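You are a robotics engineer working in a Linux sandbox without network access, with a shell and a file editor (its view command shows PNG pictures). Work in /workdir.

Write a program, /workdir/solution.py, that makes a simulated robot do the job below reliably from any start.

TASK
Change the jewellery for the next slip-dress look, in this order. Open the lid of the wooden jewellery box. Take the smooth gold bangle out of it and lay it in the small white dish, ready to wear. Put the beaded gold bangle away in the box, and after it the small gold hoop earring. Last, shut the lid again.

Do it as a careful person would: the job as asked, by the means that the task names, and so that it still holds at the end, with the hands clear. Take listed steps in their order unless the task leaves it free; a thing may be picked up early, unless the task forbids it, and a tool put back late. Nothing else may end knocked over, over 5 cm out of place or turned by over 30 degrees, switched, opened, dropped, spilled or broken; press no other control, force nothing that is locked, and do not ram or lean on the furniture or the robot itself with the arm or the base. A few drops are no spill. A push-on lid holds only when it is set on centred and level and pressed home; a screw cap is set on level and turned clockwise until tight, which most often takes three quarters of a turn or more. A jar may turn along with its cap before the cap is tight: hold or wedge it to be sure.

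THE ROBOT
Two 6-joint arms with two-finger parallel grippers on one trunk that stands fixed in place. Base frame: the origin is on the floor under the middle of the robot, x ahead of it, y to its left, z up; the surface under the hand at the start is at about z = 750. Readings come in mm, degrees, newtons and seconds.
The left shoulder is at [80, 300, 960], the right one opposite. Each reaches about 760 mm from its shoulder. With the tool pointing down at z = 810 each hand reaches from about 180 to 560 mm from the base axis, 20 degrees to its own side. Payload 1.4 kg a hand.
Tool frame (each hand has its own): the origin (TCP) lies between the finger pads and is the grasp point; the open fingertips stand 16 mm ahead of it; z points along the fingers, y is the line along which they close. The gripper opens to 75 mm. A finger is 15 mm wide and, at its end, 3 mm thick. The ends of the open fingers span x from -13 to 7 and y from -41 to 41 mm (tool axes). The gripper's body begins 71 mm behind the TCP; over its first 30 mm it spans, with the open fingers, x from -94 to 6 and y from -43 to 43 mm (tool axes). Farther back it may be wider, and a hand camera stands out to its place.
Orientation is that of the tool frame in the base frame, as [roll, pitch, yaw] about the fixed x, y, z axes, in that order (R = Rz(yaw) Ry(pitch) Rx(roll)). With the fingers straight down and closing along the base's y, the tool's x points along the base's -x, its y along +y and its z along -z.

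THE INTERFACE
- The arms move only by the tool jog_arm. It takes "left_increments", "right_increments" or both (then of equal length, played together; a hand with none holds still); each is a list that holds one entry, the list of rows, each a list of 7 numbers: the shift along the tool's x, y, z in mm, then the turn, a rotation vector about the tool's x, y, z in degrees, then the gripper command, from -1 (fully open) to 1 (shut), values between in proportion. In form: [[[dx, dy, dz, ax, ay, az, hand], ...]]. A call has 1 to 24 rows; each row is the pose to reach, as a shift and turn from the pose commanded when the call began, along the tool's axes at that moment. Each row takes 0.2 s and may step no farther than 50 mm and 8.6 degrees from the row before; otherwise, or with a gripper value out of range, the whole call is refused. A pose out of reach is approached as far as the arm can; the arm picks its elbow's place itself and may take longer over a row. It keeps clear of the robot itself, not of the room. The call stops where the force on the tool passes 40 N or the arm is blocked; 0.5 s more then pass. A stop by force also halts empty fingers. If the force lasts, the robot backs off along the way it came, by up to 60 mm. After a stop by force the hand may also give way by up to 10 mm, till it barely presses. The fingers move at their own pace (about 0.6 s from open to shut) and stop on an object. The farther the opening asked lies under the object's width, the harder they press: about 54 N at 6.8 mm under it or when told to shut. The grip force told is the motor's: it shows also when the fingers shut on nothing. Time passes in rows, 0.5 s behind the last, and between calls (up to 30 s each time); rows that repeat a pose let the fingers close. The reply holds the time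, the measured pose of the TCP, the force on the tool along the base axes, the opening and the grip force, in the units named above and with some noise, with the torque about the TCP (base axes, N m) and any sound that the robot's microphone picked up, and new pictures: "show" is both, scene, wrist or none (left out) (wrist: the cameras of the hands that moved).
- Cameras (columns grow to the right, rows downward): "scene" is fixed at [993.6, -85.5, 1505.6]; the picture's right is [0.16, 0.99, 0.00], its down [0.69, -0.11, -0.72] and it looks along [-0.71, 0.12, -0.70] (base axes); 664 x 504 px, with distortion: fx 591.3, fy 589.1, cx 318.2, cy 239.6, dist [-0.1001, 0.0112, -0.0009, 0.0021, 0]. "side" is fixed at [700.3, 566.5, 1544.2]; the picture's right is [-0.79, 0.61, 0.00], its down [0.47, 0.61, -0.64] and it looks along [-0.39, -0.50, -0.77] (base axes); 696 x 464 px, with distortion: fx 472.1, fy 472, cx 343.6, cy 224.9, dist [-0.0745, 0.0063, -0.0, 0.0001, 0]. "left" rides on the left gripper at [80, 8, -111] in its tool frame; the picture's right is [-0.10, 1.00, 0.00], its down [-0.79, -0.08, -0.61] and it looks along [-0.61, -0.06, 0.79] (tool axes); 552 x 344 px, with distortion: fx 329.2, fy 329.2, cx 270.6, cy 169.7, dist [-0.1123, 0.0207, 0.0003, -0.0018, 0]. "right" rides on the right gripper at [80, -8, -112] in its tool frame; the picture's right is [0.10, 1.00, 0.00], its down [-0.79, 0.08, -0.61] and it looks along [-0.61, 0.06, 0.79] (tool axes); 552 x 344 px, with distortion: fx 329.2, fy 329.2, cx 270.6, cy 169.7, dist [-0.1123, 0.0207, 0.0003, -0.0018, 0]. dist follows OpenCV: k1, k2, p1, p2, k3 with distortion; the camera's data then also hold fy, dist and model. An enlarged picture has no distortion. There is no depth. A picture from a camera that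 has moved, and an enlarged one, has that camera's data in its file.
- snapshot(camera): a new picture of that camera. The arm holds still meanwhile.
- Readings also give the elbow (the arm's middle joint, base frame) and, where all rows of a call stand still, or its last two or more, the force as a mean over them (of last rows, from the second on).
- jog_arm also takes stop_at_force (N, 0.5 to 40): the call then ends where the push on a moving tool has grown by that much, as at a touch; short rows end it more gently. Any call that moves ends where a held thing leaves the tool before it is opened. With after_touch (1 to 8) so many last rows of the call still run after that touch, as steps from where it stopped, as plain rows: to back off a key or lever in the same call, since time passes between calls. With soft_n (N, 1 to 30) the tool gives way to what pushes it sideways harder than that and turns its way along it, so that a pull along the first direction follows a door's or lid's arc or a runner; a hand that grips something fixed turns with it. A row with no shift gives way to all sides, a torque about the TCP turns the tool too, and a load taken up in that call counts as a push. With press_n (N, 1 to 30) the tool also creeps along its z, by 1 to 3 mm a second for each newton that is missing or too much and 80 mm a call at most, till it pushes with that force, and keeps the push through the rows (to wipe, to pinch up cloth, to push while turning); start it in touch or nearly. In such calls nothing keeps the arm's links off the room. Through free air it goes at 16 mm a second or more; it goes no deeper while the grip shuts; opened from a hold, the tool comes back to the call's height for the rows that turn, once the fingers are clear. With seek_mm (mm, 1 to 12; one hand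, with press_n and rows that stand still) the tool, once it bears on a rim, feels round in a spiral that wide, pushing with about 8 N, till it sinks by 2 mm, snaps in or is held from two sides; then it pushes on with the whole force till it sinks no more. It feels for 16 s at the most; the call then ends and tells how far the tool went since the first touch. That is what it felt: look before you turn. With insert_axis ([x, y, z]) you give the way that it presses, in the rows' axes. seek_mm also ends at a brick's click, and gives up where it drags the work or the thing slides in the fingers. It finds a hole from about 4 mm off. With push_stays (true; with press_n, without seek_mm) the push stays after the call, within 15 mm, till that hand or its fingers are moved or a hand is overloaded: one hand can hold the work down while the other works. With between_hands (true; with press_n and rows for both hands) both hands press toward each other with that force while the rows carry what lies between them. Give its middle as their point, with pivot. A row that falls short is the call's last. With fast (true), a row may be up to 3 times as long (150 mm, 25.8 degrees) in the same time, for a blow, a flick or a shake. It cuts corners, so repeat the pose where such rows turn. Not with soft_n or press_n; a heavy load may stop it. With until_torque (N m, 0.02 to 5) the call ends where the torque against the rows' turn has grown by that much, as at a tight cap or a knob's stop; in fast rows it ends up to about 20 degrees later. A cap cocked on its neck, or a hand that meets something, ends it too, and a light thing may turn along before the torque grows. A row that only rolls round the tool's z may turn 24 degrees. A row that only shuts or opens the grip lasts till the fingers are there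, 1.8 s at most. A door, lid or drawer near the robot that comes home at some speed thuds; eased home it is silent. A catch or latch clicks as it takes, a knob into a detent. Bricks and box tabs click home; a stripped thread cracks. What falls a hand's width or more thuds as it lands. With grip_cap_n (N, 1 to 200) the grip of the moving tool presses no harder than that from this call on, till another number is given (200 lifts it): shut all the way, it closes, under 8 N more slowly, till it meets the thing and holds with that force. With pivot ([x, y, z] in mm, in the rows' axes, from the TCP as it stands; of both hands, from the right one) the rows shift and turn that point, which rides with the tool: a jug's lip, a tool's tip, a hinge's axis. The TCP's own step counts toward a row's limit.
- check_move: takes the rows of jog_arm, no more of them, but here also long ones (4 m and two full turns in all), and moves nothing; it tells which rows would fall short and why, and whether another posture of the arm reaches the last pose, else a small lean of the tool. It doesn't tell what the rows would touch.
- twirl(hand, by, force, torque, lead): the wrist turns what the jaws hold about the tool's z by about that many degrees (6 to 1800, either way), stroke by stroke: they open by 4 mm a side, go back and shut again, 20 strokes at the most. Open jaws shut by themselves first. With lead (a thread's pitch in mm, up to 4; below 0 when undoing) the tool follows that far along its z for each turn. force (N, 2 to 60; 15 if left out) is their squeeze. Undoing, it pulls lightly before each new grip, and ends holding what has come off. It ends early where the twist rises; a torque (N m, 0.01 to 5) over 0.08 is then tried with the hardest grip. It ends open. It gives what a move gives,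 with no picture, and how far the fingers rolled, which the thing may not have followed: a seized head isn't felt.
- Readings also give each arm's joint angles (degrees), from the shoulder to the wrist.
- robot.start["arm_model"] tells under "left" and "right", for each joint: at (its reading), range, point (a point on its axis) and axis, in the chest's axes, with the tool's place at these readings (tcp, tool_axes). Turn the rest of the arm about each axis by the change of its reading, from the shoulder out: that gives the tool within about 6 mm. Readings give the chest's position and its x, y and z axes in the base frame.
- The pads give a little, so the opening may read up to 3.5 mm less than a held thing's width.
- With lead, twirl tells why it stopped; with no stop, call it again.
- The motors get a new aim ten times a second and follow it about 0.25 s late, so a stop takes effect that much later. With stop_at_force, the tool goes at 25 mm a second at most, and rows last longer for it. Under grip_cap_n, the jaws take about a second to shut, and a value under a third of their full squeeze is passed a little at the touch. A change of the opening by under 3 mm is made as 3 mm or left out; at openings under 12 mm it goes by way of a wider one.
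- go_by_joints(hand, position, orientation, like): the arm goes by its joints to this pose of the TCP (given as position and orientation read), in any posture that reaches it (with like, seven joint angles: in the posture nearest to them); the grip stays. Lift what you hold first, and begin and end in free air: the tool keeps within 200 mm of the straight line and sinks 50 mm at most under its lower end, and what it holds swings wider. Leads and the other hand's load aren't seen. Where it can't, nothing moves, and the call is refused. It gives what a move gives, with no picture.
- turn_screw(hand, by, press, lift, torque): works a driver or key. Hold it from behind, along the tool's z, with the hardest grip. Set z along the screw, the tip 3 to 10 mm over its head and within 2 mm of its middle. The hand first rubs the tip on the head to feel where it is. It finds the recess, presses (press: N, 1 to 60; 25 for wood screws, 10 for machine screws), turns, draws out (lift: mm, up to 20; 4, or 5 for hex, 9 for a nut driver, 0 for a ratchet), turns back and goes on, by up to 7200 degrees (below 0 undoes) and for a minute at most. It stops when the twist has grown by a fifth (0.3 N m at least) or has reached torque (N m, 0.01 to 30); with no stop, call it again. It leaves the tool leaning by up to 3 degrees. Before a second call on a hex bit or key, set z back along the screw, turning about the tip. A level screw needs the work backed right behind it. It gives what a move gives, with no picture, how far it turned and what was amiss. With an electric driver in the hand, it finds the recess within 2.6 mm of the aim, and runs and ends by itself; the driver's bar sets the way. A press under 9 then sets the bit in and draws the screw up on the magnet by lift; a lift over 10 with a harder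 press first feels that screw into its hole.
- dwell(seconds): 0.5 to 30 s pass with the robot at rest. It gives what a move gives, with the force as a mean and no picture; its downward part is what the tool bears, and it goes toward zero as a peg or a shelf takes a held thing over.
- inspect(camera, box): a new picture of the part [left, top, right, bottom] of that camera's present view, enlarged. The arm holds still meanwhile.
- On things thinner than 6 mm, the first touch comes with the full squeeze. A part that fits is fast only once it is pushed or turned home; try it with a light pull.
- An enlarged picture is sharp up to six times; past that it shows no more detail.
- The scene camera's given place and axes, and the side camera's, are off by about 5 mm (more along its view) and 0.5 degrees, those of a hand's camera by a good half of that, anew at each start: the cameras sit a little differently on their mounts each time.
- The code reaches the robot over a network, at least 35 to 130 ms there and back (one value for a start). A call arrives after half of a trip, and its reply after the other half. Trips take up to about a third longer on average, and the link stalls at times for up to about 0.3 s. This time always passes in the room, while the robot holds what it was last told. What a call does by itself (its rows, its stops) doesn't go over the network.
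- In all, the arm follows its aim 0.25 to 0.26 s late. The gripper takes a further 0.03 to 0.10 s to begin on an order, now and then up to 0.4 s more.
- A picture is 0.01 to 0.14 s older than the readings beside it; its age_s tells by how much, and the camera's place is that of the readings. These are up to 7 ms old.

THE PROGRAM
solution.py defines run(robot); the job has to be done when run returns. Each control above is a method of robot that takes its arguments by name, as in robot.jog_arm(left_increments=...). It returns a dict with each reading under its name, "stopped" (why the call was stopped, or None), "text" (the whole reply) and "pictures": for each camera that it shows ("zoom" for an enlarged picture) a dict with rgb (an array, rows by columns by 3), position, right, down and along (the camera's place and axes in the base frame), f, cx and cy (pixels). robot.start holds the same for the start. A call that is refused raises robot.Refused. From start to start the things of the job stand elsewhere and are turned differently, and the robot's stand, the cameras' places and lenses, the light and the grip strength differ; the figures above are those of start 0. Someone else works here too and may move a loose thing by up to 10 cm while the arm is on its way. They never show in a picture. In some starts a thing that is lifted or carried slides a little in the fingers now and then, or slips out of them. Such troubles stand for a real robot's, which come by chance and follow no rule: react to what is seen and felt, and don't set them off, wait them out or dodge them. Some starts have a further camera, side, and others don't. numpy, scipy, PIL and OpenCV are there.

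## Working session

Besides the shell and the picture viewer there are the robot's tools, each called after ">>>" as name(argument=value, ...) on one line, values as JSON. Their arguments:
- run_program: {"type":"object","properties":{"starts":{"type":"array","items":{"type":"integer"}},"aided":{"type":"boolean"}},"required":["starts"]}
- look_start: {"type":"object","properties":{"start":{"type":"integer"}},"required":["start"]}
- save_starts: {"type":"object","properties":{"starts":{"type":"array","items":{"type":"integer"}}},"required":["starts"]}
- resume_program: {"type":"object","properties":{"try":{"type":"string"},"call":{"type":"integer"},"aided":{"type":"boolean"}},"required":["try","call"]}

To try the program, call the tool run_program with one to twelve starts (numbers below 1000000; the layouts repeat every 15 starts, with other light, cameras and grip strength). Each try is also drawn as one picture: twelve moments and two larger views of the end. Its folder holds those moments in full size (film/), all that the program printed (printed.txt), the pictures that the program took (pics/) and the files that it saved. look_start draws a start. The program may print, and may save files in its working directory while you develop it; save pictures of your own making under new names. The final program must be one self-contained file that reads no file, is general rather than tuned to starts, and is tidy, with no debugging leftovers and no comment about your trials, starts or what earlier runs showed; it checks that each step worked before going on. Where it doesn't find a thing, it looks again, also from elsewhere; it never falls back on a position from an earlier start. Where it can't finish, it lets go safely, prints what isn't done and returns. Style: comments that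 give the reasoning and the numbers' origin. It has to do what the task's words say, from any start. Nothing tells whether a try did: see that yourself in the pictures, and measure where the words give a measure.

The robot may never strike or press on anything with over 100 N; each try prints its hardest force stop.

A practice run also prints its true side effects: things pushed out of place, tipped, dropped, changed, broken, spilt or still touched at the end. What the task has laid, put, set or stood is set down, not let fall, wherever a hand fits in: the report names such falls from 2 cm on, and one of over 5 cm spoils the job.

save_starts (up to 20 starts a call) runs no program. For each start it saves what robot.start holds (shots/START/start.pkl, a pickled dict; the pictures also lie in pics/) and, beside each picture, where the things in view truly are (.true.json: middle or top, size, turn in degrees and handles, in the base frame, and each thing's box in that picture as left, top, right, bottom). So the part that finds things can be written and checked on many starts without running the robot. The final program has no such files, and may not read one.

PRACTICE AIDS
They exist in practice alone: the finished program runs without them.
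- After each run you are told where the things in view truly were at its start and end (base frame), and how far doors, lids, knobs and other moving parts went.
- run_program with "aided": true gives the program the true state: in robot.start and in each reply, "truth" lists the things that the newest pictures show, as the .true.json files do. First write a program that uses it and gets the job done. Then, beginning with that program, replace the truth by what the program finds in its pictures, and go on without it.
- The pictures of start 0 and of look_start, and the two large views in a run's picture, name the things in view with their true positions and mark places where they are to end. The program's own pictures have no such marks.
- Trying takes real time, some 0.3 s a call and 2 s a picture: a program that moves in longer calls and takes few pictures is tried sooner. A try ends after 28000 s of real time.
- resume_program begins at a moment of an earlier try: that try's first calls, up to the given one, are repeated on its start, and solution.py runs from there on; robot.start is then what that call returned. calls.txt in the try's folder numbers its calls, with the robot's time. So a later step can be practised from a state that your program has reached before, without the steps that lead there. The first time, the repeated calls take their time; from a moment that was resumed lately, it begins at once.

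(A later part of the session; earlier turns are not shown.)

```bash
cd /workdir; sed -n 331,650p dev/p5_job.py; cat dev/summ.py; cat dev/dbg.py
```

```text
    # --- choosing a grip

    def goal(self, hand, ring):
        """Where the ring's middle is to be when the fingers open."""
        if ring is SMOOTH:  # 5 mm over the dish's sloping bottom, which the outer finger clears
            return np.r_[self.known[DISH].at[:2], TABLE + 11 + ring.wire]
        # Side by side, each toward the arm that brings it.
        x, y = (-3, 25) if ring is BEADED else (-10, -44)
        return apply(hand.box, [x, y, BOX_FLOOR + ring.wire])

    def awkward(self, ring, middle, grasp):
        """How awkward it is to have the ring at middle in this grip; inf if too tight."""
        hand, T = grasp.hand, grasp_pose(ring, middle, grasp)
        room = hand.room(T, between(T, hover_over(hand, T), 0.5), hover_over(hand, T),
                         opening=opening_for(ring))
        if room < 5 or apply(T, HAND_BODY)[:, 2].min() < TABLE + 15:
            return np.inf
        return abs(grasp.yaw - hand.bearing(middle)) / 20 + 60 / min(room, 30)

    def best_yaw(self, ring, middle, grasp, extra=lambda grasp: 0):
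        """The grip at its least awkward yaw that is in reach, and its cost; or (None, inf)."""
        hand = grasp.hand
        grasps = [grasp._replace(yaw=hand.bearing(middle) + yaw) for yaw in range(-75, 76, 15)]
        costs = [self.awkward(ring, middle, each) + extra(each) for each in grasps]
        for i in np.argsort(costs):
            T = grasp_pose(ring, middle, grasps[i])
            if costs[i] < np.inf and hand.reaches(T, hover_over(hand, T)):
                return grasps[i], costs[i]
        return None, np.inf

    def delivery(self, ring, goal, grasp):
        """The same grip as it is best turned at the goal, and its cost. More lean keeps the hand
        off the lid but tips the ring, whose edge may come down 6 mm early at most."""
        most = int(np.degrees(np.arcsin(6 / ring.radius)))
        options = [self.best_yaw(ring, goal, grasp._replace(lean=grasp.lean + more),
                                 lambda grasp, more=more: more / 5) for more in range(0, most + 1, 5)]
        return min(options, key=lambda option: option[1])

    def neighbours(self, ring):
        return [(find.at, DISH_AXES[0] if thing is DISH else thing.radius + thing.wire)
                for thing, find in self.known.items() if thing is not ring]

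    def plan(self, hand, ring, find, goal, missed=(), banks=(0, 9, -9, 18, -18)):
        """A grip that serves both ends, and its cost; (None, inf) if this arm can't do both.
        Small leans pinch best; a bank lifts one fingertip, so it is only for passing the lid."""
        def extra(grasp):
            out = outward(grasp)
            if ring is EARRING and out @ heading(find.yaw) > np.cos(np.radians(75)):
                return np.inf  # too near its gap
            finger = find.at + out * (ring.radius + opening_for(ring) / 2 + 2)
            return (sum(6 for at, size in self.neighbours(ring) if apart(at, finger) < size + 6)
                    + sum(3 for way in missed if out @ way > 0.8))

        options = [(None, np.inf)]
        for bank, lean, side in product(banks, range(0, 46, 5), (-1, 1)):
            grasp, cost = self.best_yaw(ring, find.at, Grasp(hand, 0, lean, bank, side), extra)
            if grasp:
                cost += self.delivery(ring, goal, grasp)[1] + lean / 8 + abs(bank) / 3
                if ring is EARRING and not flat_on(ring, lean):
                    cost += 6 if lean < 25 else 3  # worst where the end's far part rides the wire
                if cost < np.inf:
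                    options.append((grasp, cost))
            if len(options) > 6:
                break
        log("plan", hand.side, ring.name, [("%.1f" % c, round(g.yaw), *g[2:]) for g, c in options[1:]])  # DEV
        return min(options, key=lambda option: option[1])

    def is_handy(self, ring, find, limit):
        """Whether an arm can take the ring from there to its goal, the lid being open, at less
        than this cost. In the open a grip costs about 10; at full stretch, about 18."""
        for hand in self.nearest_first(find.at):
            lid, hand.state[LID] = hand.lid, LID_OPEN
            cost = self.plan(hand, ring, find, self.goal(hand, ring), banks=[0])[1]
            hand.state[LID] = lid
            if cost < limit:
                return True
        return False

    def stopover(self, seer, view, ring, missed):
        """A grip, and a bare spot on the table at which the ring is handy: one close by, but
        rather within 420 mm of an arm's foot, where the fingers can stand upright."""
        find, views = self.known[ring], [view, *self.fixed_views()]
        spots = [np.r_[(find.at + distance * way)[:2], TABLE + ring.wire]
                 for distance, way in product((60, 110, 170, 240, 320), SPOKES[::3])]
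        spots.sort(key=lambda spot: apart(spot, find.at) + 2 * max(
            420, min(apart(spot, hand.points[0]) for hand in self.hands)))
        for spot in spots:
            if (not in_box(seer, spot, -ring.radius - 35)
                    and all(apart(at, spot) > size + ring.radius + 25
                            for at, size in self.neighbours(ring))
                    and any(is_bare(each, spot, ring.radius + 25, find.at) for each in views)
                    and self.is_handy(ring, find._replace(at=spot), 16)):
                for hand in self.preferring(seer, find.at):
                    grasp = self.plan(hand, ring, find, spot, missed)[0]
                    if grasp:
                        return grasp, spot
        return None, None

    def choose(self, seer, view, ring, missed):
        """A grip, and None or, where neither arm can go all the way, a stopover."""
        find = self.known[ring]
        for hand in self.preferring(seer, find.at):
            grasp = self.plan(hand, ring, find, self.goal(hand, ring), missed)[0]
            if grasp:
                return grasp, None
        return self.stopover(seer, view, ring, missed)

    # --- moving a ring

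    def pick(self, ring, grasp, eye):
        """True if the ring, last seen from eye, is lifted."""
        hand, middle = grasp.hand, self.known[ring].at
        self.use(hand).set_fingers(opening_for(ring))
        hover = hover_over(hand, grasp_pose(ring, middle, grasp))
        hand.travel(pose(-20 * heading(grasp.yaw)) @ hover)
        # A last look shows that it is still there, and crossing the two looks gives its height.
        view = hand.look()
        find = match_ring(view, ring, pose(middle), 14, 0.6)
        log("  hover", find.at - middle, "%.2f %.2f" % (find.score, find.seen))  # DEV
        if find.seen > 0.35 and find.score < 0.17:
            raise Setback("the %s isn't where it was" % ring.name)
        if find.seen > 0.35 and find.score > 0.45:
            middle = cross_rays([(eye, middle, 1.5), (view.T[:3, 3], find.at, 0.7)], middle[2])
        T = grasp_pose(ring, middle, grasp)
        hand.move(hover_over(hand, T))
        hand.settle(raised(T, 2 * ring.wire + 8))
        # The arm is soft: aiming 6 mm too low lays the fingertips on the surface with about 2 N.
        hand.move(raised(T, -6), step=6)
        if grasp.bank:  # the lower fingertip rises as the fingers close: follow it down
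            hand.set_fingers(13)
            hand.move(raised(T, -3), step=6)
        log("  down", middle - self.known[ring].at, gap(T, hand.pose), TRUTH(ring))  # DEV
        width = hand.set_fingers(0, force=20, rows=7)
        log("  width", width, gap(T, hand.pose), TRUTH(ring))  # DEV
        if not 0.8 * ring.wire < width < 3.2 * ring.wire:  # nothing, or more than the one wire
            return False
        # The pads squeeze the wire about 1.5 mm toward their ends.
        pinch = pose(middle + ring.radius * outward(grasp) - 1.5 * UP,
                     turn([0, 0, grasp.yaw + 90 - 90 * grasp.side]))
        hand.held = Held(ring, inv(T) @ pinch, T)
        hand.move(raised(T, 10), hover_over(hand, T), step=12)
        log("  lifted", hand.opening, TRUTH(ring))  # DEV
        return True

    def see_goal(self, ring, grasp, wary):
        """The dish or the box may have been moved meanwhile: look, keeping the ring low. The ring
        spoils the view, so a failure to see the place only counts if wary."""
        hand = grasp.hand
        for farther in (0, 80, 30):
            goal = self.goal(hand, ring)
            there = self.delivery(ring, goal, grasp)[0] or grasp
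            target, distance = (goal, 230) if ring is SMOOTH else (apply(hand.box, [0, 0, 25]), 280)
            view = self.go_and_look(hand, target, distance + farther, [there.yaw, hand.bearing(goal)],
                                    range(there.lean, there.lean + 31, 5), there.bank, above=13)
            if view is None:
                continue
            hand.see_held(view)
            if ring is SMOOTH:
                seen = next(self.matches(hand, view, DISH, goal, 150), None)
                self.known[DISH] = seen or self.known[DISH]
            else:
                seen = self.see_box(hand, view)
            if seen and apart(self.goal(hand, ring), goal) < 15:
                return
        if wary:
            raise Setback("the place for the %s isn't where it was" % ring.name)

    def lay_down(self, hand, T):
        """Lower the ring to a pose and let go of it."""
        ring, frame = hand.held.ring, hand.held.frame
        hand.travel(hover_over(hand, T))
        hand.settle(hover_over(hand, T))
        hand.move(raised(T, 10), step=14)
        if hand.pose[2, 3] > T[2, 3] + 22:
            raise Setback("something is in the way of the %s" % ring.name)
        hand.settle(T, step=6)
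        log("  placed", gap(T, hand.pose), hand.opening, TRUTH(ring))  # DEV
        hand.held = None
        self.known[ring] = self.known[ring]._replace(at=(T @ frame)[:3, 3])
        hand.set_fingers(max(hand.opening + 7, 13))
        hand.move(raised(T, 12), hover_over(hand, T), step=12)
        log("  released", TRUTH(ring))  # DEV

    def place(self, ring, grasp, goal):
        hand = grasp.hand
        grasp = self.delivery(ring, goal, grasp)[0]
        if grasp is None:
            raise Setback("the place for the %s is out of reach" % ring.name)
        T = grasp_pose(ring, goal, grasp)
        self.lay_down(hand, pose((goal - (T @ hand.held.frame)[:3, 3]) * [1, 1, 0]) @ T)

    def free_hand(self):
        """Leave the working hand open and off the table; what it holds goes back where it was."""
        hand = self.busy
        if hand is None:
            return
        if hand.held:
            hand.move(hover_over(hand, hand.pose), step=12)
            self.lay_down(hand, hand.held.taken_at)
        if hover_over(hand, hand.pose)[2, 3] > hand.pose[2, 3] + 8:
            hand.set_fingers(hand.opening + 12)
            hand.move(hover_over(hand, hand.pose), step=12)
        if hand.grip > -1:
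            hand.set_fingers(FULL_OPENING)

    def off_place(self, hand, view, ring):
        """How many mm too far out the ring lies; 0 or less if it is in its place."""
        at = self.known[ring].at
        if ring is not SMOOTH:
            return (np.abs(apply(inv(hand.box), at)[:2]) + ring.radius - INSIDE).max() - 2
        if in_box(hand, at):
            return np.inf
        view.ring = ring_points(ring, pose(at))
        dish = next(self.matches(hand, hand.place_view(view), DISH, at, 30), None)
        if dish:
            self.known[DISH] = dish
        else:
            self.find(DISH, hand)
        # The dish's rim is 11 to 18 mm from the outside of a bangle in its middle.
        return apart(at, self.known[DISH].at) - 13

    def put(self, ring):
        """Bring a ring to its place and see it lie there. One that slips out, or isn't where it
        was, is looked for and taken again."""
        missed, lifts, laid, hand = [], 0, False, None
        unsure = True  # of where the dish or the box stands
        for _ in range(9):
            try:
                self.free_hand()
                if ring is SMOOTH and unsure:
                    hand = self.find(DISH)[0]
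                    self.known.setdefault(ring, Find(apply(hand.box, [0, 0, BOX_FLOOR]), 0, 0, 0))
                elif unsure and lifts:
                    self.measure_lid(hand)
                unsure = False
                seer, view = self.find(ring, hand)
                off = self.off_place(seer, view, ring)
                log("off", off)  # DEV
                if laid and off <= 0:
                    return
                # One that has fallen into its place or lies a little aside is set down anew, but
                # left in peace where it can't be gripped.
                grasp, spot = self.choose(seer, view, ring, missed)
                if off < 7 and (grasp is None or len(missed) >= 2):
                    return
                if grasp is None:
                    raise Trouble("neither hand can take the %s" % ring.name)
                hand, laid = grasp.hand, False
                if hand is seer:  # otherwise that arm has to see it for itself first
                    missed.append(outward(grasp))
                    if self.pick(ring, grasp, view.T[:3, 3]):
                        missed, lifts = [], lifts + 1
                        if spot is None:
                            self.see_goal(ring, grasp, wary=lifts % 2 == 1)
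                        self.place(ring, grasp, self.goal(hand, ring) if spot is None else spot)
                        laid = True
            except Setback as setback:
                log("SETBACK", setback)  # DEV
                print("Trying again:", setback)
                unsure = bool(self.busy and self.busy.held)
        raise Trouble("the %s won't go into its place" % ring.name)

    def make_room(self):
        """The open lid would shield a ring that lies close beside it: move that one off first."""
        for ring in (EARRING, BEADED):
            missed, hand = [], None
            for _ in range(5):
                try:
                    self.free_hand()
                    seer, view = self.find(ring, hand)
                    if self.is_handy(ring, self.known[ring], 22):
                        break
                    self.find(DISH)
                    grasp, spot = self.stopover(seer, view, ring, missed)
                    if grasp is None:
                        break
                    hand = grasp.hand
                    if hand is seer:
                        missed.append(outward(grasp))
                        if self.pick(ring, grasp, view.T[:3, 3]):
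                            self.place(ring, grasp, spot)
                except Setback as setback:
                    log("SETBACK", setback)  # DEV
                    print("Trying again:", setback)
        self.free_hand()

    def finish(self):
        """Empty the hands and take them home; a slip on the way needs a second go."""
        for _ in range(3):
            try:
                self.free_hand()
                return self.use(None)
            except (Trouble, self.robot.Refused) as trouble:
                print("Not home yet:", trouble)


def run(robot):
    job = Job(robot)
    steps = [("find the box", job.get_ready),
             ("find the jewellery", job.make_room),
             ("open the lid", lambda: job.set_lid(LID_OPEN)),
             ("lay the smooth bangle in the dish", lambda: job.put(SMOOTH)),
             ("put the beaded bangle in the box", lambda: job.put(BEADED)),
             ("put the earring in the box", lambda: job.put(EARRING)),
             ("shut the lid", lambda: job.set_lid(0))]
    for done, (_, step) in enumerate(steps):
        try:
            step()
        except (Trouble, robot.Refused) as trouble:
            log("TROUBLE", trouble)  # DEV
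            print("Not done, as %s: %s." % (trouble, "; ".join(name for name, _ in steps[done:])))
            break
    job.finish()
import sys,pickle,glob,numpy as np,os
np.set_printoptions(precision=0,suppress=True,legacy='1.25')
N=['plain bangle','beaded bangle','hoop earring','trinket dish','jewellery box']
for d in sorted(glob.glob('/workdir/runs/'+sys.argv[1]+'*')):
    if not os.path.exists(d+'/log.pkl'): print(d,'no log');continue
    L=pickle.load(open(d+'/log.pkl','rb'));last={};ev=[]
    for i,(n,k,o) in enumerate(L):
        for t in o.get('truth',[]):
            if 'top' in t or t['name'] not in N: continue
            c=np.array(t['centre']);p=last.get(t['name']);last[t['name']]=c
            near=any(np.linalg.norm(c-np.array(o.get(s+'_position',[0,0,0])))<75 and o[s+'_opening']<18 for s in('left','right'))
            if p is not None and np.linalg.norm(c-p)>15 and (not near or t['name'] in N[3:]): ev.append('[%d] %s %s->%s'%(i,t['name'],p,c))
    print(d[14:],len(L),'%.0fs'%L[-1][2].get('time',0),'; '.join(ev))
    for l in open(d+'/log.txt'):
        if any(w in l for w in('SLIP','STOP','SETBACK','TROUBLE','box False')): print('    ',l.strip()[:190])
import numpy as np,pickle,cv2
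np.set_printoptions(precision=1,suppress=True,linewidth=250,legacy='1.25')
R=[None]
NAMES={'smooth bangle':'plain bangle','earring':'hoop earring','dish':'trinket dish'}
class Log:
    def __init__(s,robot): s.r=robot; s.start=robot.start; s.Refused=robot.Refused; s.L=[('start',{},robot.start)]; s.last=robot.start; R[0]=s
    def __getattr__(s,n):
        f=getattr(s.r,n)
        def g(**k):
            o=f(**k); s.L.append((n,k,o)); s.last=o; return o
        return g
    def save(s): pickle.dump(s.L,open('log.pkl','wb'))
    def truth(s,name):
        for n,k,o in s.L[::-1]:
            for t in o.get('truth',[]):
                if t['name']==name and 'top' not in t: return t
def TRUTH(x):
    if isinstance(x,str): return R[0].truth(NAMES.get(x,x)) or {'now':None}
    t=R[0].truth(NAMES.get(x.name,x.name));return t and (t['centre'],t['yaw'],t['tilt'])
def HELD(hand,ring):
    t=TRUTH(ring)
    if not t: return None
    T=hand.pose;return (np.array(t[0])-T[:3,3])@T[:3,:3],t[1],t[2]
_f=[None]
def log(*a):
    if _f[0] is None:_f[0]=open('log.txt','w')
    print('[%d]'%(len(R[0].L)-1) if R[0] else '',*a,file=_f[0],flush=True)
def draw(view,name=None):
    im=cv2.resize(view.rgb[...,::-1],None,fx=2,fy=2,interpolation=cv2.INTER_CUBIC)
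    c,_=cv2.findContours(cv2.resize(view.hidden,None,fx=2,fy=2),cv2.RETR_LIST,cv2.CHAIN_APPROX_NONE);cv2.drawContours(im,c,-1,(0,0,255),1)
    if hasattr(view,'fit'):
        for v,a in zip(view.fit[4],view.fit[5]): cv2.circle(im,tuple((v*2+1).astype(int)),2,(0,160,0) if a else (255,0,255),-1)
    if name: cv2.imwrite(name+'.png',im)
    return im
```

>>> run_program(starts=[24,26,307,9001,123456,18,20,28], aided=true)

```text
start 24: the program ran to its end; ended at 250 s after 142 calls; force stops 0; side effects: none; picture: runs/022_start24/film.png
truly, at the start (base frame, mm): jewellery box lid middle [479.0, -60.0, 804.0], turned to -0.0 degrees (shut 0.0, open 105.0); trinket dish top [396.0, 135.0, 754.0], turned -134.0 degrees; beaded bangle middle [446.0, 346.0, 755.0], turned 146.0 degrees; hoop earring middle [499.0, -218.0, 752.0], turned 155.0 degrees; notebook cover middle [440.0, -423.0, 757.0], turned to 0.0 degrees (shut 178.0, open 0.0); trinket dish middle [396.0, 135.0, 759.0], turned -134.0 degrees; green pen middle [463.0, -514.0, 763.0], turned -1.0 degrees; ribbon marker middle [305.0, -496.0, 733.0]; jewellery box middle [480.0, -60.0, 775.0], turned 0.0 degrees; open notebook middle [440.0, -575.0, 755.0], turned 0.0 degrees; scented candle middle [718.0, 297.0, 806.0], turned -40.0 degrees; scented candle middle [762.0, 392.0, 806.0], turned 0.0 degrees; round tray middle [775.0, 338.0, 757.0], turned 0.0 degrees; spiral notepad middle [713.0, 84.0, 754.0], turned -55.0 degrees; scented candle middle [815.0, 318.0, 800.0], turned -75.0 degrees
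truly, at the end (base frame, mm): jewellery box lid middle [480.0, -58.0, 804.0], turned to -0.0 degrees (shut 0.0, open 105.0); plain bangle middle [393.0, 135.0, 759.0], turned -2.0 degrees; trinket dish top [396.0, 135.0, 754.0], turned -134.0 degrees; beaded bangle middle [477.0, -37.0, 761.0], turned 138.0 degrees; jewellery box top [481.0, -58.0, 756.0], turned 0.0 degrees; hoop earring middle [473.0, -104.0, 758.0], turned -109.0 degrees; notebook cover middle [440.0, -423.0, 757.0], turned to 0.0 degrees (shut 178.0, open 0.0); trinket dish middle [396.0, 135.0, 759.0], turned -134.0 degrees; ribbon marker middle [305.0, -496.0, 733.0]; green pen middle [463.0, -514.0, 763.0], turned -1.0 degrees; jewellery box middle [481.0, -58.0, 775.0], turned 0.0 degrees; open notebook middle [440.0, -575.0, 755.0], turned 0.0 degrees; scented candle middle [718.0, 297.0, 806.0], turned -40.0 degrees; soft leather tie belt middle [757.0, -362.0, 768.0], its own corners [[744.0, -378.0, 779.0], [769.0, -347.0, 776.0], [762.0, -343.0, 754.0], [737.0, -373.0, 754.0]], 8% lying open; scented candle middle [762.0, 392.0, 806.0], turned 0.0 degrees
truly, parts that move: jewellery box lid turns from 0 (shut) to 105 (open) degrees: -0 at the start, -0 to 105 on the way, -0 at the end; notebook cover turns from 178 (shut) to 0 (open) degrees: 0 at the start, 0 to 0 on the way, 0 at the end

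start 26: the program ran to its end; ended at 231 s after 133 calls; force stops 0; side effects: none; picture: runs/022_start26/film.png
truly, at the start (base frame, mm): jewellery box lid middle [429.0, -10.0, 804.0], turned to -0.0 degrees (shut 0.0, open 105.0); trinket dish top [314.0, 191.0, 754.0], turned -8.0 degrees; beaded bangle middle [420.0, 398.0, 755.0], turned 91.0 degrees; hoop earring middle [496.0, -159.0, 752.0], turned 110.0 degrees; notebook cover middle [390.0, -373.0, 757.0], turned to 0.0 degrees (shut 178.0, open 0.0); trinket dish middle [314.0, 191.0, 759.0], turned -8.0 degrees; green pen middle [413.0, -464.0, 763.0], turned -1.0 degrees; open notebook middle [390.0, -525.0, 755.0], turned 0.0 degrees; ribbon marker middle [255.0, -446.0, 733.0]; scented candle middle [668.0, 347.0, 806.0], turned -40.0 degrees; jewellery box middle [430.0, -10.0, 775.0], turned 0.0 degrees; soft leather tie belt middle [707.0, -312.0, 768.0], its own corners [[694.0, -328.0, 779.0], [719.0, -297.0, 776.0], [712.0, -293.0, 754.0], [687.0, -323.0, 754.0]], 8% lying open; spiral notepad middle [663.0, 134.0, 754.0], turned -55.0 degrees; scented candle middle [712.0, 442.0, 806.0], turned 0.0 degrees; round tray middle [725.0, 388.0, 757.0], turned 0.0 degrees; scented candle middle [765.0, 368.0, 800.0], turned -75.0 degrees
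truly, at the end (base frame, mm): jewellery box lid middle [431.0, -9.0, 804.0], turned to -0.0 degrees (shut 0.0, open 105.0); plain bangle middle [308.0, 191.0, 759.0], turned -2.0 degrees; trinket dish top [313.0, 189.0, 754.0], turned -8.0 degrees; beaded bangle middle [425.0, 14.0, 761.0], turned 61.0 degrees; jewellery box top [432.0, -9.0, 756.0], turned 1.0 degrees; hoop earring middle [424.0, -54.0, 758.0], turned -174.0 degrees; notebook cover middle [390.0, -373.0, 757.0], turned to 0.0 degrees (shut 178.0, open 0.0); trinket dish middle [313.0, 189.0, 759.0], turned -8.0 degrees; green pen middle [413.0, -464.0, 763.0], turned -1.0 degrees; ribbon marker middle [255.0, -446.0, 733.0]; open notebook middle [390.0, -525.0, 755.0], turned 0.0 degrees; jewellery box middle [432.0, -9.0, 775.0], turned 1.0 degrees; scented candle middle [668.0, 347.0, 806.0], turned -40.0 degrees; soft leather tie belt middle [707.0, -312.0, 768.0], its own corners [[694.0, -328.0, 779.0], [719.0, -297.0, 776.0], [712.0, -293.0, 754.0], [687.0, -323.0, 754.0]], 8% lying open; spiral notepad middle [663.0, 134.0, 754.0], turned -55.0 degrees; scented candle middle [712.0, 442.0, 806.0], turned 0.0 degrees
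truly, parts that move: jewellery box lid turns from 0 (shut) to 105 (open) degrees: -0 at the start, -0 to 105 on the way, -0 at the end; notebook cover turns from 178 (shut) to 0 (open) degrees: 0 at the start, 0 to 0 on the way, 0 at the end

start 307: the program ran to its end; ended at 274 s after 163 calls; force stops 0; side effects: none; picture: runs/022_start307/film.png
truly, at the start (base frame, mm): jewellery box lid middle [479.0, -60.0, 804.0], turned to -0.0 degrees (shut 0.0, open 105.0); trinket dish top [522.0, 150.0, 754.0], turned 154.0 degrees; beaded bangle middle [445.0, 343.0, 755.0], turned -54.0 degrees; hoop earring middle [589.0, -160.0, 752.0], turned 29.0 degrees; notebook cover middle [440.0, -423.0, 757.0], turned to 0.0 degrees (shut 178.0, open 0.0); trinket dish middle [522.0, 150.0, 759.0], turned 154.0 degrees; green pen middle [463.0, -514.0, 763.0], turned -1.0 degrees; ribbon marker middle [305.0, -496.0, 733.0]; jewellery box middle [480.0, -60.0, 775.0], turned 0.0 degrees; open notebook middle [440.0, -575.0, 755.0], turned 0.0 degrees; scented candle middle [718.0, 297.0, 806.0], turned -40.0 degrees; soft leather tie belt middle [757.0, -362.0, 768.0], its own corners [[744.0, -378.0, 779.0], [769.0, -347.0, 776.0], [762.0, -343.0, 754.0], [737.0, -373.0, 754.0]], 8% lying open; scented candle middle [762.0, 392.0, 806.0], turned 0.0 degrees; round tray middle [775.0, 338.0, 757.0], turned 0.0 degrees; spiral notepad middle [713.0, 84.0, 754.0], turned -55.0 degrees; scented candle middle [815.0, 318.0, 800.0], turned -75.0 degrees
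truly, at the end (base frame, mm): jewellery box lid middle [483.0, -58.0, 804.0], turned to -0.0 degrees (shut 0.0, open 105.0); plain bangle middle [518.0, 152.0, 759.0], turned 3.0 degrees; trinket dish top [522.0, 150.0, 754.0], turned 154.0 degrees; beaded bangle middle [479.0, -36.0, 761.0], turned -77.0 degrees; jewellery box top [485.0, -58.0, 756.0], turned 0.0 degrees; hoop earring middle [476.0, -106.0, 758.0], turned 101.0 degrees; notebook cover middle [440.0, -423.0, 757.0], turned to 0.0 degrees (shut 178.0, open 0.0); ribbon marker middle [305.0, -496.0, 733.0]; trinket dish middle [522.0, 150.0, 759.0], turned 154.0 degrees; green pen middle [463.0, -514.0, 763.0], turned -1.0 degrees; jewellery box middle [485.0, -58.0, 775.0], turned 0.0 degrees; open notebook middle [440.0, -575.0, 755.0], turned 0.0 degrees; scented candle middle [718.0, 297.0, 806.0], turned -40.0 degrees; scented candle middle [762.0, 392.0, 806.0], turned 0.0 degrees
truly, parts that move: jewellery box lid turns from 0 (shut) to 105 (open) degrees: -0 at the start, -0 to 104.1 on the way, -0 at the end; notebook cover turns from 178 (shut) to 0 (open) degrees: 0 at the start, 0 to 0 on the way, 0 at the end

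start 9001: the program ran to its end; ended at 240 s after 145 calls; force stops 0; side effects: none; picture: runs/022_start9001/film.png
truly, at the start (base frame, mm): jewellery box lid middle [479.0, -60.0, 804.0], turned to -0.0 degrees (shut 0.0, open 105.0); trinket dish top [393.0, 125.0, 754.0], turned 92.0 degrees; beaded bangle middle [519.0, 329.0, 755.0], turned -58.0 degrees; hoop earring middle [446.0, -227.0, 752.0], turned 173.0 degrees; notebook cover middle [440.0, -423.0, 757.0], turned to 0.0 degrees (shut 178.0, open 0.0); trinket dish middle [393.0, 125.0, 759.0], turned 92.0 degrees; green pen middle [463.0, -514.0, 763.0], turned -1.0 degrees; jewellery box middle [480.0, -60.0, 775.0], turned 0.0 degrees; open notebook middle [440.0, -575.0, 755.0], turned 0.0 degrees; scented candle middle [718.0, 297.0, 806.0], turned -40.0 degrees; soft leather tie belt middle [757.0, -362.0, 768.0], its own corners [[744.0, -378.0, 779.0], [769.0, -347.0, 776.0], [762.0, -343.0, 754.0], [737.0, -373.0, 754.0]], 8% lying open; scented candle middle [762.0, 392.0, 806.0], turned 0.0 degrees; round tray middle [775.0, 338.0, 757.0], turned 0.0 degrees; spiral notepad middle [713.0, 84.0, 754.0], turned -55.0 degrees; scented candle middle [815.0, 318.0, 800.0], turned -75.0 degrees
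truly, at the end (base frame, mm): jewellery box lid middle [479.0, -58.0, 804.0], turned to -0.0 degrees (shut 0.0, open 105.0); plain bangle middle [392.0, 125.0, 759.0], turned -47.0 degrees; trinket dish top [394.0, 125.0, 754.0], turned 91.0 degrees; beaded bangle middle [474.0, -36.0, 761.0], turned -76.0 degrees; jewellery box top [481.0, -58.0, 756.0], turned 0.0 degrees; hoop earring middle [458.0, -104.0, 758.0], turned -108.0 degrees; notebook cover middle [440.0, -423.0, 757.0], turned to 0.0 degrees (shut 178.0, open 0.0); trinket dish middle [394.0, 125.0, 759.0], turned 91.0 degrees; ribbon marker middle [305.0, -496.0, 733.0]; green pen middle [463.0, -514.0, 763.0], turned -1.0 degrees; jewellery box middle [481.0, -58.0, 775.0], turned 0.0 degrees; open notebook middle [440.0, -575.0, 755.0], turned 0.0 degrees; scented candle middle [718.0, 297.0, 806.0], turned -40.0 degrees; soft leather tie belt middle [757.0, -362.0, 768.0], its own corners [[744.0, -378.0, 779.0], [769.0, -347.0, 776.0], [762.0, -343.0, 754.0], [737.0, -373.0, 754.0]], 8% lying open
truly, parts that move: jewellery box lid turns from 0 (shut) to 105 (open) degrees: -0 at the start, -0 to 105 on the way, -0 at the end; notebook cover turns from 178 (shut) to 0 (open) degrees: 0 at the start, 0 to 0 on the way, 0 at the end

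start 123456: the program ran to its end; ended at 249 s after 146 calls; force stops 0; side effects: none; picture: runs/022_start123456/film.png
truly, at the start (base frame, mm): jewellery box lid middle [479.0, -60.0, 804.0], turned to -0.0 degrees (shut 0.0, open 105.0); trinket dish top [489.0, 116.0, 754.0], turned -83.0 degrees; beaded bangle middle [419.0, 256.0, 755.0], turned -89.0 degrees; hoop earring middle [515.0, -261.0, 752.0], turned 55.0 degrees; notebook cover middle [440.0, -423.0, 757.0], turned to 0.0 degrees (shut 178.0, open 0.0); trinket dish middle [489.0, 116.0, 759.0], turned -83.0 degrees; green pen middle [463.0, -514.0, 763.0], turned -1.0 degrees; ribbon marker middle [305.0, -496.0, 733.0]; jewellery box middle [480.0, -60.0, 775.0], turned 0.0 degrees; open notebook middle [440.0, -575.0, 755.0], turned 0.0 degrees; scented candle middle [718.0, 297.0, 806.0], turned -40.0 degrees; soft leather tie belt middle [757.0, -362.0, 768.0], its own corners [[744.0, -378.0, 779.0], [769.0, -347.0, 776.0], [762.0, -343.0, 754.0], [737.0, -373.0, 754.0]], 8% lying open; scented candle middle [762.0, 392.0, 806.0], turned 0.0 degrees; round tray middle [775.0, 338.0, 757.0], turned 0.0 degrees; spiral notepad middle [713.0, 84.0, 754.0], turned -55.0 degrees; scented candle middle [815.0, 318.0, 800.0], turned -75.0 degrees
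truly, at the end (base frame, mm): jewellery box lid middle [479.0, -58.0, 804.0], turned to -0.0 degrees (shut 0.0, open 105.0); plain bangle middle [487.0, 117.0, 759.0], turned -42.0 degrees; trinket dish top [489.0, 116.0, 754.0], turned -83.0 degrees; beaded bangle middle [474.0, -35.0, 761.0], turned -79.0 degrees; jewellery box top [480.0, -58.0, 756.0], turned 1.0 degrees; hoop earring middle [480.0, -98.0, 758.0], turned 146.0 degrees; notebook cover middle [440.0, -423.0, 757.0], turned to 0.0 degrees (shut 178.0, open 0.0); ribbon marker middle [305.0, -496.0, 733.0]; green pen middle [463.0, -514.0, 763.0], turned -1.0 degrees; trinket dish middle [489.0, 116.0, 759.0], turned -83.0 degrees; jewellery box middle [480.0, -58.0, 775.0], turned 1.0 degrees; open notebook middle [440.0, -575.0, 755.0], turned 0.0 degrees; scented candle middle [718.0, 297.0, 806.0], turned -40.0 degrees
truly, parts that move: jewellery box lid turns from 0 (shut) to 105 (open) degrees: -0 at the start, -0 to 105 on the way, -0 at the end; notebook cover turns from 178 (shut) to 0 (open) degrees: 0 at the start, 0 to 0 on the way, 0 at the end

start 18: the program ran to its end; ended at 221 s after 138 calls; force stops 0; side effects: none; picture: runs/022_start18/film.png
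truly, at the start (base frame, mm): jewellery box lid middle [479.0, -10.0, 804.0], turned to -0.0 degrees (shut 0.0, open 105.0); trinket dish top [439.0, 145.0, 754.0], turned 4.0 degrees; beaded bangle middle [410.0, 299.0, 755.0], turned 33.0 degrees; hoop earring middle [387.0, -201.0, 752.0], turned -95.0 degrees; notebook cover middle [440.0, -373.0, 757.0], turned to 0.0 degrees (shut 178.0, open 0.0); trinket dish middle [439.0, 145.0, 759.0], turned 4.0 degrees; green pen middle [463.0, -464.0, 763.0], turned -1.0 degrees; ribbon marker middle [305.0, -446.0, 733.0]; open notebook middle [440.0, -525.0, 755.0], turned 0.0 degrees; jewellery box middle [480.0, -10.0, 775.0], turned 0.0 degrees; scented candle middle [718.0, 347.0, 806.0], turned -40.0 degrees; soft leather tie belt middle [757.0, -312.0, 768.0], its own corners [[744.0, -328.0, 779.0], [769.0, -297.0, 776.0], [762.0, -293.0, 754.0], [737.0, -323.0, 754.0]], 8% lying open; spiral notepad middle [713.0, 134.0, 754.0], turned -55.0 degrees; scented candle middle [762.0, 442.0, 806.0], turned 0.0 degrees; round tray middle [775.0, 388.0, 757.0], turned 0.0 degrees; scented candle middle [815.0, 368.0, 800.0], turned -75.0 degrees
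truly, at the end (base frame, mm): jewellery box lid middle [482.0, -7.0, 804.0], turned to -0.0 degrees (shut 0.0, open 105.0); plain bangle middle [431.0, 149.0, 759.0], turned -40.0 degrees; trinket dish top [439.0, 147.0, 754.0], turned 4.0 degrees; beaded bangle middle [477.0, 15.0, 761.0], turned 19.0 degrees; jewellery box top [483.0, -7.0, 756.0], turned 1.0 degrees; hoop earring middle [466.0, -50.0, 758.0], turned -133.0 degrees; notebook cover middle [440.0, -373.0, 757.0], turned to 0.0 degrees (shut 178.0, open 0.0); ribbon marker middle [305.0, -446.0, 733.0]; trinket dish middle [439.0, 147.0, 759.0], turned 4.0 degrees; green pen middle [463.0, -464.0, 763.0], turned -1.0 degrees; open notebook middle [440.0, -525.0, 755.0], turned 0.0 degrees; jewellery box middle [483.0, -7.0, 775.0], turned 1.0 degrees; scented candle middle [718.0, 347.0, 806.0], turned -40.0 degrees; spiral notepad middle [713.0, 134.0, 754.0], turned -55.0 degrees; soft leather tie belt middle [757.0, -312.0, 768.0], its own corners [[744.0, -328.0, 779.0], [769.0, -297.0, 776.0], [762.0, -293.0, 754.0], [737.0, -323.0, 754.0]], 8% lying open
truly, parts that move: jewellery box lid turns from 0 (shut) to 105 (open) degrees: -0 at the start, -0 to 105 on the way, -0 at the end; notebook cover turns from 178 (shut) to 0 (open) degrees: 0 at the start, 0 to 0 on the way, 0 at the end

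start 20: the program ran to its end; ended at 250 s after 144 calls; force stops 0; side effects: none; picture: runs/022_start20/film.png
truly, at the start (base frame, mm): jewellery box lid middle [479.0, -60.0, 804.0], turned to -0.0 degrees (shut 0.0, open 105.0); trinket dish top [536.0, 148.0, 754.0], turned 34.0 degrees; beaded bangle middle [388.0, 269.0, 755.0], turned 125.0 degrees; hoop earring middle [494.0, -222.0, 752.0], turned 108.0 degrees; notebook cover middle [440.0, -423.0, 757.0], turned to 0.0 degrees (shut 178.0, open 0.0); trinket dish middle [536.0, 148.0, 759.0], turned 34.0 degrees; green pen middle [463.0, -514.0, 763.0], turned -1.0 degrees; ribbon marker middle [305.0, -496.0, 733.0]; jewellery box middle [480.0, -60.0, 775.0], turned 0.0 degrees; open notebook middle [440.0, -575.0, 755.0], turned 0.0 degrees; scented candle middle [718.0, 297.0, 806.0], turned -40.0 degrees; scented candle middle [762.0, 392.0, 806.0], turned 0.0 degrees; round tray middle [775.0, 338.0, 757.0], turned 0.0 degrees; spiral notepad middle [713.0, 84.0, 754.0], turned -55.0 degrees; scented candle middle [815.0, 318.0, 800.0], turned -75.0 degrees
truly, at the end (base frame, mm): jewellery box lid middle [480.0, -61.0, 804.0], turned to -0.0 degrees (shut 0.0, open 105.0); plain bangle middle [533.0, 150.0, 759.0], turned -41.0 degrees; trinket dish top [536.0, 148.0, 754.0], turned 34.0 degrees; beaded bangle middle [475.0, -36.0, 761.0], turned 123.0 degrees; jewellery box top [481.0, -61.0, 756.0], turned 1.0 degrees; hoop earring middle [474.0, -104.0, 758.0], turned -163.0 degrees; notebook cover middle [440.0, -423.0, 757.0], turned to 0.0 degrees (shut 178.0, open 0.0); ribbon marker middle [305.0, -496.0, 733.0]; green pen middle [463.0, -514.0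, 763.0], turned -1.0 degrees; trinket dish middle [536.0, 148.0, 759.0], turned 34.0 degrees; jewellery box middle [481.0, -61.0, 775.0], turned 1.0 degrees; open notebook middle [440.0, -575.0, 755.0], turned 0.0 degrees; scented candle middle [718.0, 297.0, 806.0], turned -40.0 degrees; scented candle middle [762.0, 392.0, 806.0], turned 0.0 degrees
truly, parts that move: jewellery box lid turns from 0 (shut) to 105 (open) degrees: -0 at the start, -0 to 105 on the way, -0 at the end; notebook cover turns from 178 (shut) to 0 (open) degrees: 0 at the start, 0 to 0 on the way, 0 at the end

start 28: the program ran to its end; ended at 262 s after 151 calls; force stops 0; side effects: none; picture: runs/022_start28/film.png
truly, at the start (base frame, mm): jewellery box lid middle [479.0, -60.0, 804.0], turned to -0.0 degrees (shut 0.0, open 105.0); trinket dish top [513.0, 130.0, 754.0], turned 6.0 degrees; beaded bangle middle [341.0, 330.0, 755.0], turned -20.0 degrees; hoop earring middle [597.0, -218.0, 752.0], turned -63.0 degrees; notebook cover middle [440.0, -423.0, 757.0], turned to 0.0 degrees (shut 178.0, open 0.0); trinket dish middle [513.0, 130.0, 759.0], turned 6.0 degrees; green pen middle [463.0, -514.0, 763.0], turned -1.0 degrees; ribbon marker middle [305.0, -496.0, 733.0]; jewellery box middle [480.0, -60.0, 775.0], turned 0.0 degrees; open notebook middle [440.0, -575.0, 755.0], turned 0.0 degrees; scented candle middle [718.0, 297.0, 806.0], turned -40.0 degrees; soft leather tie belt middle [757.0, -362.0, 768.0], its own corners [[744.0, -378.0, 779.0], [769.0, -347.0, 776.0], [762.0, -343.0, 754.0], [737.0, -373.0, 754.0]], 8% lying open; scented candle middle [762.0, 392.0, 806.0], turned 0.0 degrees; round tray middle [775.0, 338.0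, 757.0], turned 0.0 degrees; spiral notepad middle [713.0, 84.0, 754.0], turned -55.0 degrees; scented candle middle [815.0, 318.0, 800.0], turned -75.0 degrees
truly, at the end (base frame, mm): jewellery box lid middle [479.0, -58.0, 804.0], turned to -0.0 degrees (shut 0.0, open 105.0); plain bangle middle [509.0, 131.0, 759.0], turned 1.0 degrees; trinket dish top [513.0, 130.0, 754.0], turned 6.0 degrees; beaded bangle middle [473.0, -36.0, 761.0], turned -31.0 degrees; jewellery box top [480.0, -58.0, 756.0], turned 1.0 degrees; hoop earring middle [469.0, -100.0, 758.0], turned -95.0 degrees; notebook cover middle [440.0, -423.0, 757.0], turned to 0.0 degrees (shut 178.0, open 0.0); ribbon marker middle [305.0, -496.0, 733.0]; trinket dish middle [513.0, 130.0, 759.0], turned 6.0 degrees; green pen middle [463.0, -514.0, 763.0], turned -1.0 degrees; jewellery box middle [480.0, -58.0, 775.0], turned 1.0 degrees; open notebook middle [440.0, -575.0, 755.0], turned 0.0 degrees; scented candle middle [718.0, 297.0, 806.0], turned -40.0 degrees
truly, parts that move: jewellery box lid turns from 0 (shut) to 105 (open) degrees: -0 at the start, -0 to 105 on the way, -0 at the end; notebook cover turns from 178 (shut) to 0 (open) degrees: 0 at the start, 0 to 0 on the way, 0 at the end
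```

```bash
cd /workdir; python dev/summ.py 022; cat runs/022_start307/log.txt | cut -c1-220; cat runs/022_start307/printed.txt
```

```text
022_start123456 147 249s 
022_start18 139 221s 
022_start20 145 250s 
022_start24 143 250s 
022_start26 134 231s 
022_start28 152 262s 
022_start307 164 274s 
022_start9001 146 240s 
[13] cal left 6 [-6.1  2.2  4.9] [467.2 -73.9  -0.9   0.   -0.   -0.3  -1.3   2.2  -3.1  -0.4] ['0.96', '0.83', '0.93', '0.98', '0.91', '1.00']
[26] cal right 6 [-0.8 -1.9  0.9] [485.2 -59.2   0.3   0.   -0.   -1.2  -1.3  -0.7  -0.5  -3.6] ['0.93', '0.95', '0.92', '0.98', '0.89', '0.92']
[28]    match earring [ 589.4 -170.   752.2] 0.64 1.00 30.0 False
[28]    match earring [689.4 -11.8 752.2] 0.15 1.00 30.0 False
[28]    match earring [398.  346.8 752.2] 0.11 1.00 60.0 False
[30]    match earring [ 590.  -160.   752.2] 0.68 1.00 30.0 False
[30] plan right earring []
[30] plan left earring []
[32]    match d [ 384.  -382.6  767. ] 0.14 1.00 75 False
[32]    match d [523.2 145.  767. ] 0.76 1.00 165 False
[32]    match d [631.2 166.  767. ] 0.04 1.00 165 False
[34]    match d [511.8 137.8 767. ] 0.82 1.00 150 False
[37] plan right earring [('15.0', 86, 0, 0, -1), ('9.1', 11, 0, 0, 1), ('13.8', 86, 5, 0, -1), ('9.6', 11, 5, 0, 1), ('12.1', 41, 10, 0, -1), ('10.1', 11, 10, 0, 1)]
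[37] plan right earring [('22.9', 30, 15, 0, -1), ('13.0', 0, 15, 0, 1), ('13.9', 15, 20, 0, 1), ('21.3', 75, 25, 0, -1), ('11.8', 45, 25, 0, 1), ('22.0', 90, 30, 0, -1)]
[40]   hover [ 1.2 -0.6  0. ] 0.76 1.00
[43]   down [ 1.4 -0.  -0.6] [-0.3 -0.6 -1.7 -0.2  0.4 -0. ] ([589.0, -160.0, 752.0], 29.0, 0)
[44]   width 3.4 [ 4.5  0.5 -1.  -0.  -0.8 -0.4] ([591.0, -164.0, 755.0], 45.0, 10)
[45]   lifted 3.2 ([582.0, -166.0, 785.0], 47.0, 14)
[51]   placed [ 0.8  0.5  1.9 -0.  -0.2 -0.1] 3.2 ([485.0, -217.0, 756.0], 15.0, 14)
[53]   released ([484.0, -216.0, 752.0], 13.0, 0)
[56]    match earring [ 488.7 -215.6  752.2] 0.73 1.00 10.0 False
[56] plan right earring [('12.5', -4, 0, 0, -1), ('9.0', 11, 0, 0, 1), ('12.1', -4, 5, 0, -1), ('9.6', 11, 5, 0, 1), ('11.3', 26, 10, 0, -1), ('9.9', 11, 10, 0, 1)]
[58]    match beaded bangle [ 262.  -431.4  755. ] 0.16 1.00 200.0 0.9
[58]    match beaded bangle [446.  338.6 755. ] 0.82 1.00 250.0 18.5
[58]    match beaded bangle [447.4 275.4 755. ] 0.06 1.00 30.0 3.9
[60]    match beaded bangle [438.6 336.  755. ] 0.85 1.00 10.0 21.3
[60] plan left beaded bangle [('10.4', 5, 10, 0, 1), ('10.0', 5, 15, 0, 1), ('9.7', 5, 20, 0, 1), ('9.8', 5, 25, 0, 1), ('11.1', 5, 30, 0, 1), ('12.9', 5, 35, 0, 1)]
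[64]    box True [486.3 -58.2   0.3   0.6] [ 1.1  1.  -0.   0.6] (0.9701492537313433, 134, 71) -0.0
[67] tab 29.8 [-1.6 -0.9 -2.6 -0.  -0.2  0. ]
[69] swung 29.8 [105.2]
[74]    box True [491.1 -55.5   1.1 105. ] [ 4.7  2.7  0.8 -0.2] (0.8947368421052632, 121, 19) 103.6
[77]    match d [511.2 137.8 767. ] 0.82 1.00 150 False
[79]    box True [475.  -70.8  -0.5 104.8] [ 1.9 -0.7 -0.3 -0.2] (0.9826086956521739, 115, 20) 103.6
[79]    match smooth bangle [475.  -70.7 759. ] 0.74 1.00 260.0 1.7
[79] off inf
[79] plan left smooth bangle [('10.4', 3, 20, 0, -1), ('10.4', 3, 25, 0, -1), ('10.1', -12, 25, 0, 1), ('11.2', 3, 30, 0, -1), ('12.0', -12, 30, 0, 1), ('13.1', -42, 35, 0, -1)]
[82]   hover [-1.8  1.2  0. ] 0.81 0.67
[86]   down [-1.5  1.1  0. ] [-0.1 -0.1 -0.4  0.1 -0.1  0.1] ([488.0, -56.0, 759.0], 0.0, 0)
[87]   width 4.9 [ 2.2 -2.8  0.7 -0.4 -0.7  0.2] ([484.0, -61.0, 763.0], 10.0, 8)
[88]   lifted 4.9 ([481.0, -59.0, 824.0], 10.0, 10)
[90]   in hand 0.70 [ 5.2  8.1 10.4]
[90]    match d [509.4 139.  767. ] 0.84 0.53 150 False
[94]   placed [-0.3 -0.4 -0.4  0.1 -0.   0. ] 4.8 ([517.0, 151.0, 767.0], 3.0, 11)
[96]   released ([518.0, 152.0, 759.0], 3.0, 4)
[99]    match smooth bangle [506.8 141.6 759. ] 0.75 1.00 40.0 1.5
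[99]    match d [509.8 140.4 767. ] 0.69 0.81 150 False
[99] off -9.768901115719196
[101]    match beaded bangle [438.6 334.8 755. ] 0.86 1.00 310.0 21.3
[101] off 357.29669708863963
[101] plan left beaded bangle [('10.3', 5, 10, 0, 1), ('10.0', 5, 15, 0, 1), ('9.6', 5, 20, 0, 1), ('9.8', 5, 25, 0, 1), ('11.1', 5, 30, 0, 1), ('12.9', 5, 35, 0, 1)]
[104]   hover [ 0.6 -2.4  0. ] 0.82 0.86
[108]   down [ 0.8 -1.9 -0.3] [-0.1 -0.6 -0.7  0.  -0.3 -0. ] ([445.0, 343.0, 755.0], -54.0, 0)
[109]   width 10.1 [ 2.1 -1.  -0.7 -0.1 -0.8  0. ] ([449.0, 340.0, 756.0], -61.0, 0)
[110]   lifted 10.1 ([445.0, 340.0, 789.0], -61.0, 1)
[112]   in hand 0.52 [-1.7  0.6 -8.4]
[112]    box True [475.2 -70.2  -0.5 105. ] [0.3 0.6 0.  0.2] (1.0, 88, 18) 103.8
[116]   placed [ 0.4  0.   0.3 -0.1 -0.1  0. ] 9.9 ([482.0, -34.0, 762.0], -77.0, 1)
[118]   released ([482.0, -34.0, 761.0], -77.0, 0)
[121]    box True [476.5 -69.8  -0.5 105.2] [ 1.3  0.4 -0.   0.2] (0.8421052631578947, 114, 8) 103.8
[121]    match beaded bangle [470.4 -47.8 761. ] 0.75 0.86 170.0 17.2
[121] off -16.757661152352853
[124]    match earring [ 488.1 -215.6  752.2] 0.72 1.00 10.0 False
[124] off 95.17083708470244
[124] plan right earring [('11.6', -4, 0, 0, -1), ('8.9', 11, 0, 0, 1), ('11.2', -4, 5, 0, -1), ('9.4', 11, 5, 0, 1), ('10.8', 11, 10, 0, -1), ('10.0', 11, 10, 0, 1)]
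[127]   hover [ 3.6 -1.2  0. ] 0.65 0.58
[130]   down [ 2.  -1.4  1.6] [ 0.1  0.1 -1.4 -0.1  0.2 -0.2] ([484.0, -216.0, 752.0], 13.0, 0)
[131]   width 4.9 [ 1.7 -0.6 -1.4 -0.3 -0.1 -0.2] ([485.0, -220.0, 752.0], 12.0, 0)
[132]   lifted 4.9 ([483.0, -220.0, 783.0], 12.0, 1)
[132]    way 0 21.0 15
[134]   in hand 0.62 [-0.  -3.3 -1.1]
[134]    box True [492.2 -56.6   1.3 105.1] [-2.4 -1.5  0.5 -0.2] (0.9595959595959596, 99, 26) 103.8
[142]   placed [-0.5 -0.6  0.8 -0.2  0.2 -0.1] 5.1 ([480.0, -104.0, 758.0], 102.0, 1)
[144]   released ([480.0, -104.0, 758.0], 102.0, 0)
[147]    box True [492.4 -56.1   1.1 105.8] [ 0.2  0.6 -0.2  0.8] (0.88, 100, 3) 104.1
[147]    match earring [ 484.5 -104.1  758.2] 0.69 1.00 100.0 False
[147] off -17.347194372302496
[149]    box True [492.2 -55.6   1.  104.4] [-0.2  0.5 -0.1 -1.4] (0.9696969696969697, 114, 15) 104.1
[152]    box True [491.7 -56.    0.9 104.6] [-0.5 -0.4 -0.1  0.2] (0.8870967741935484, 62, 62) 104.1
[155] tab 29.8 [-0.4 -0.9 -2.3 -0.3  0.4  0.1]
[157] swung 29.8 [1.]
[162]    box True [489.6 -57.3   0.6   0.4] [-2.1 -1.3 -0.3 -0.7] (0.8840579710144928, 138, 69) -0.0
```

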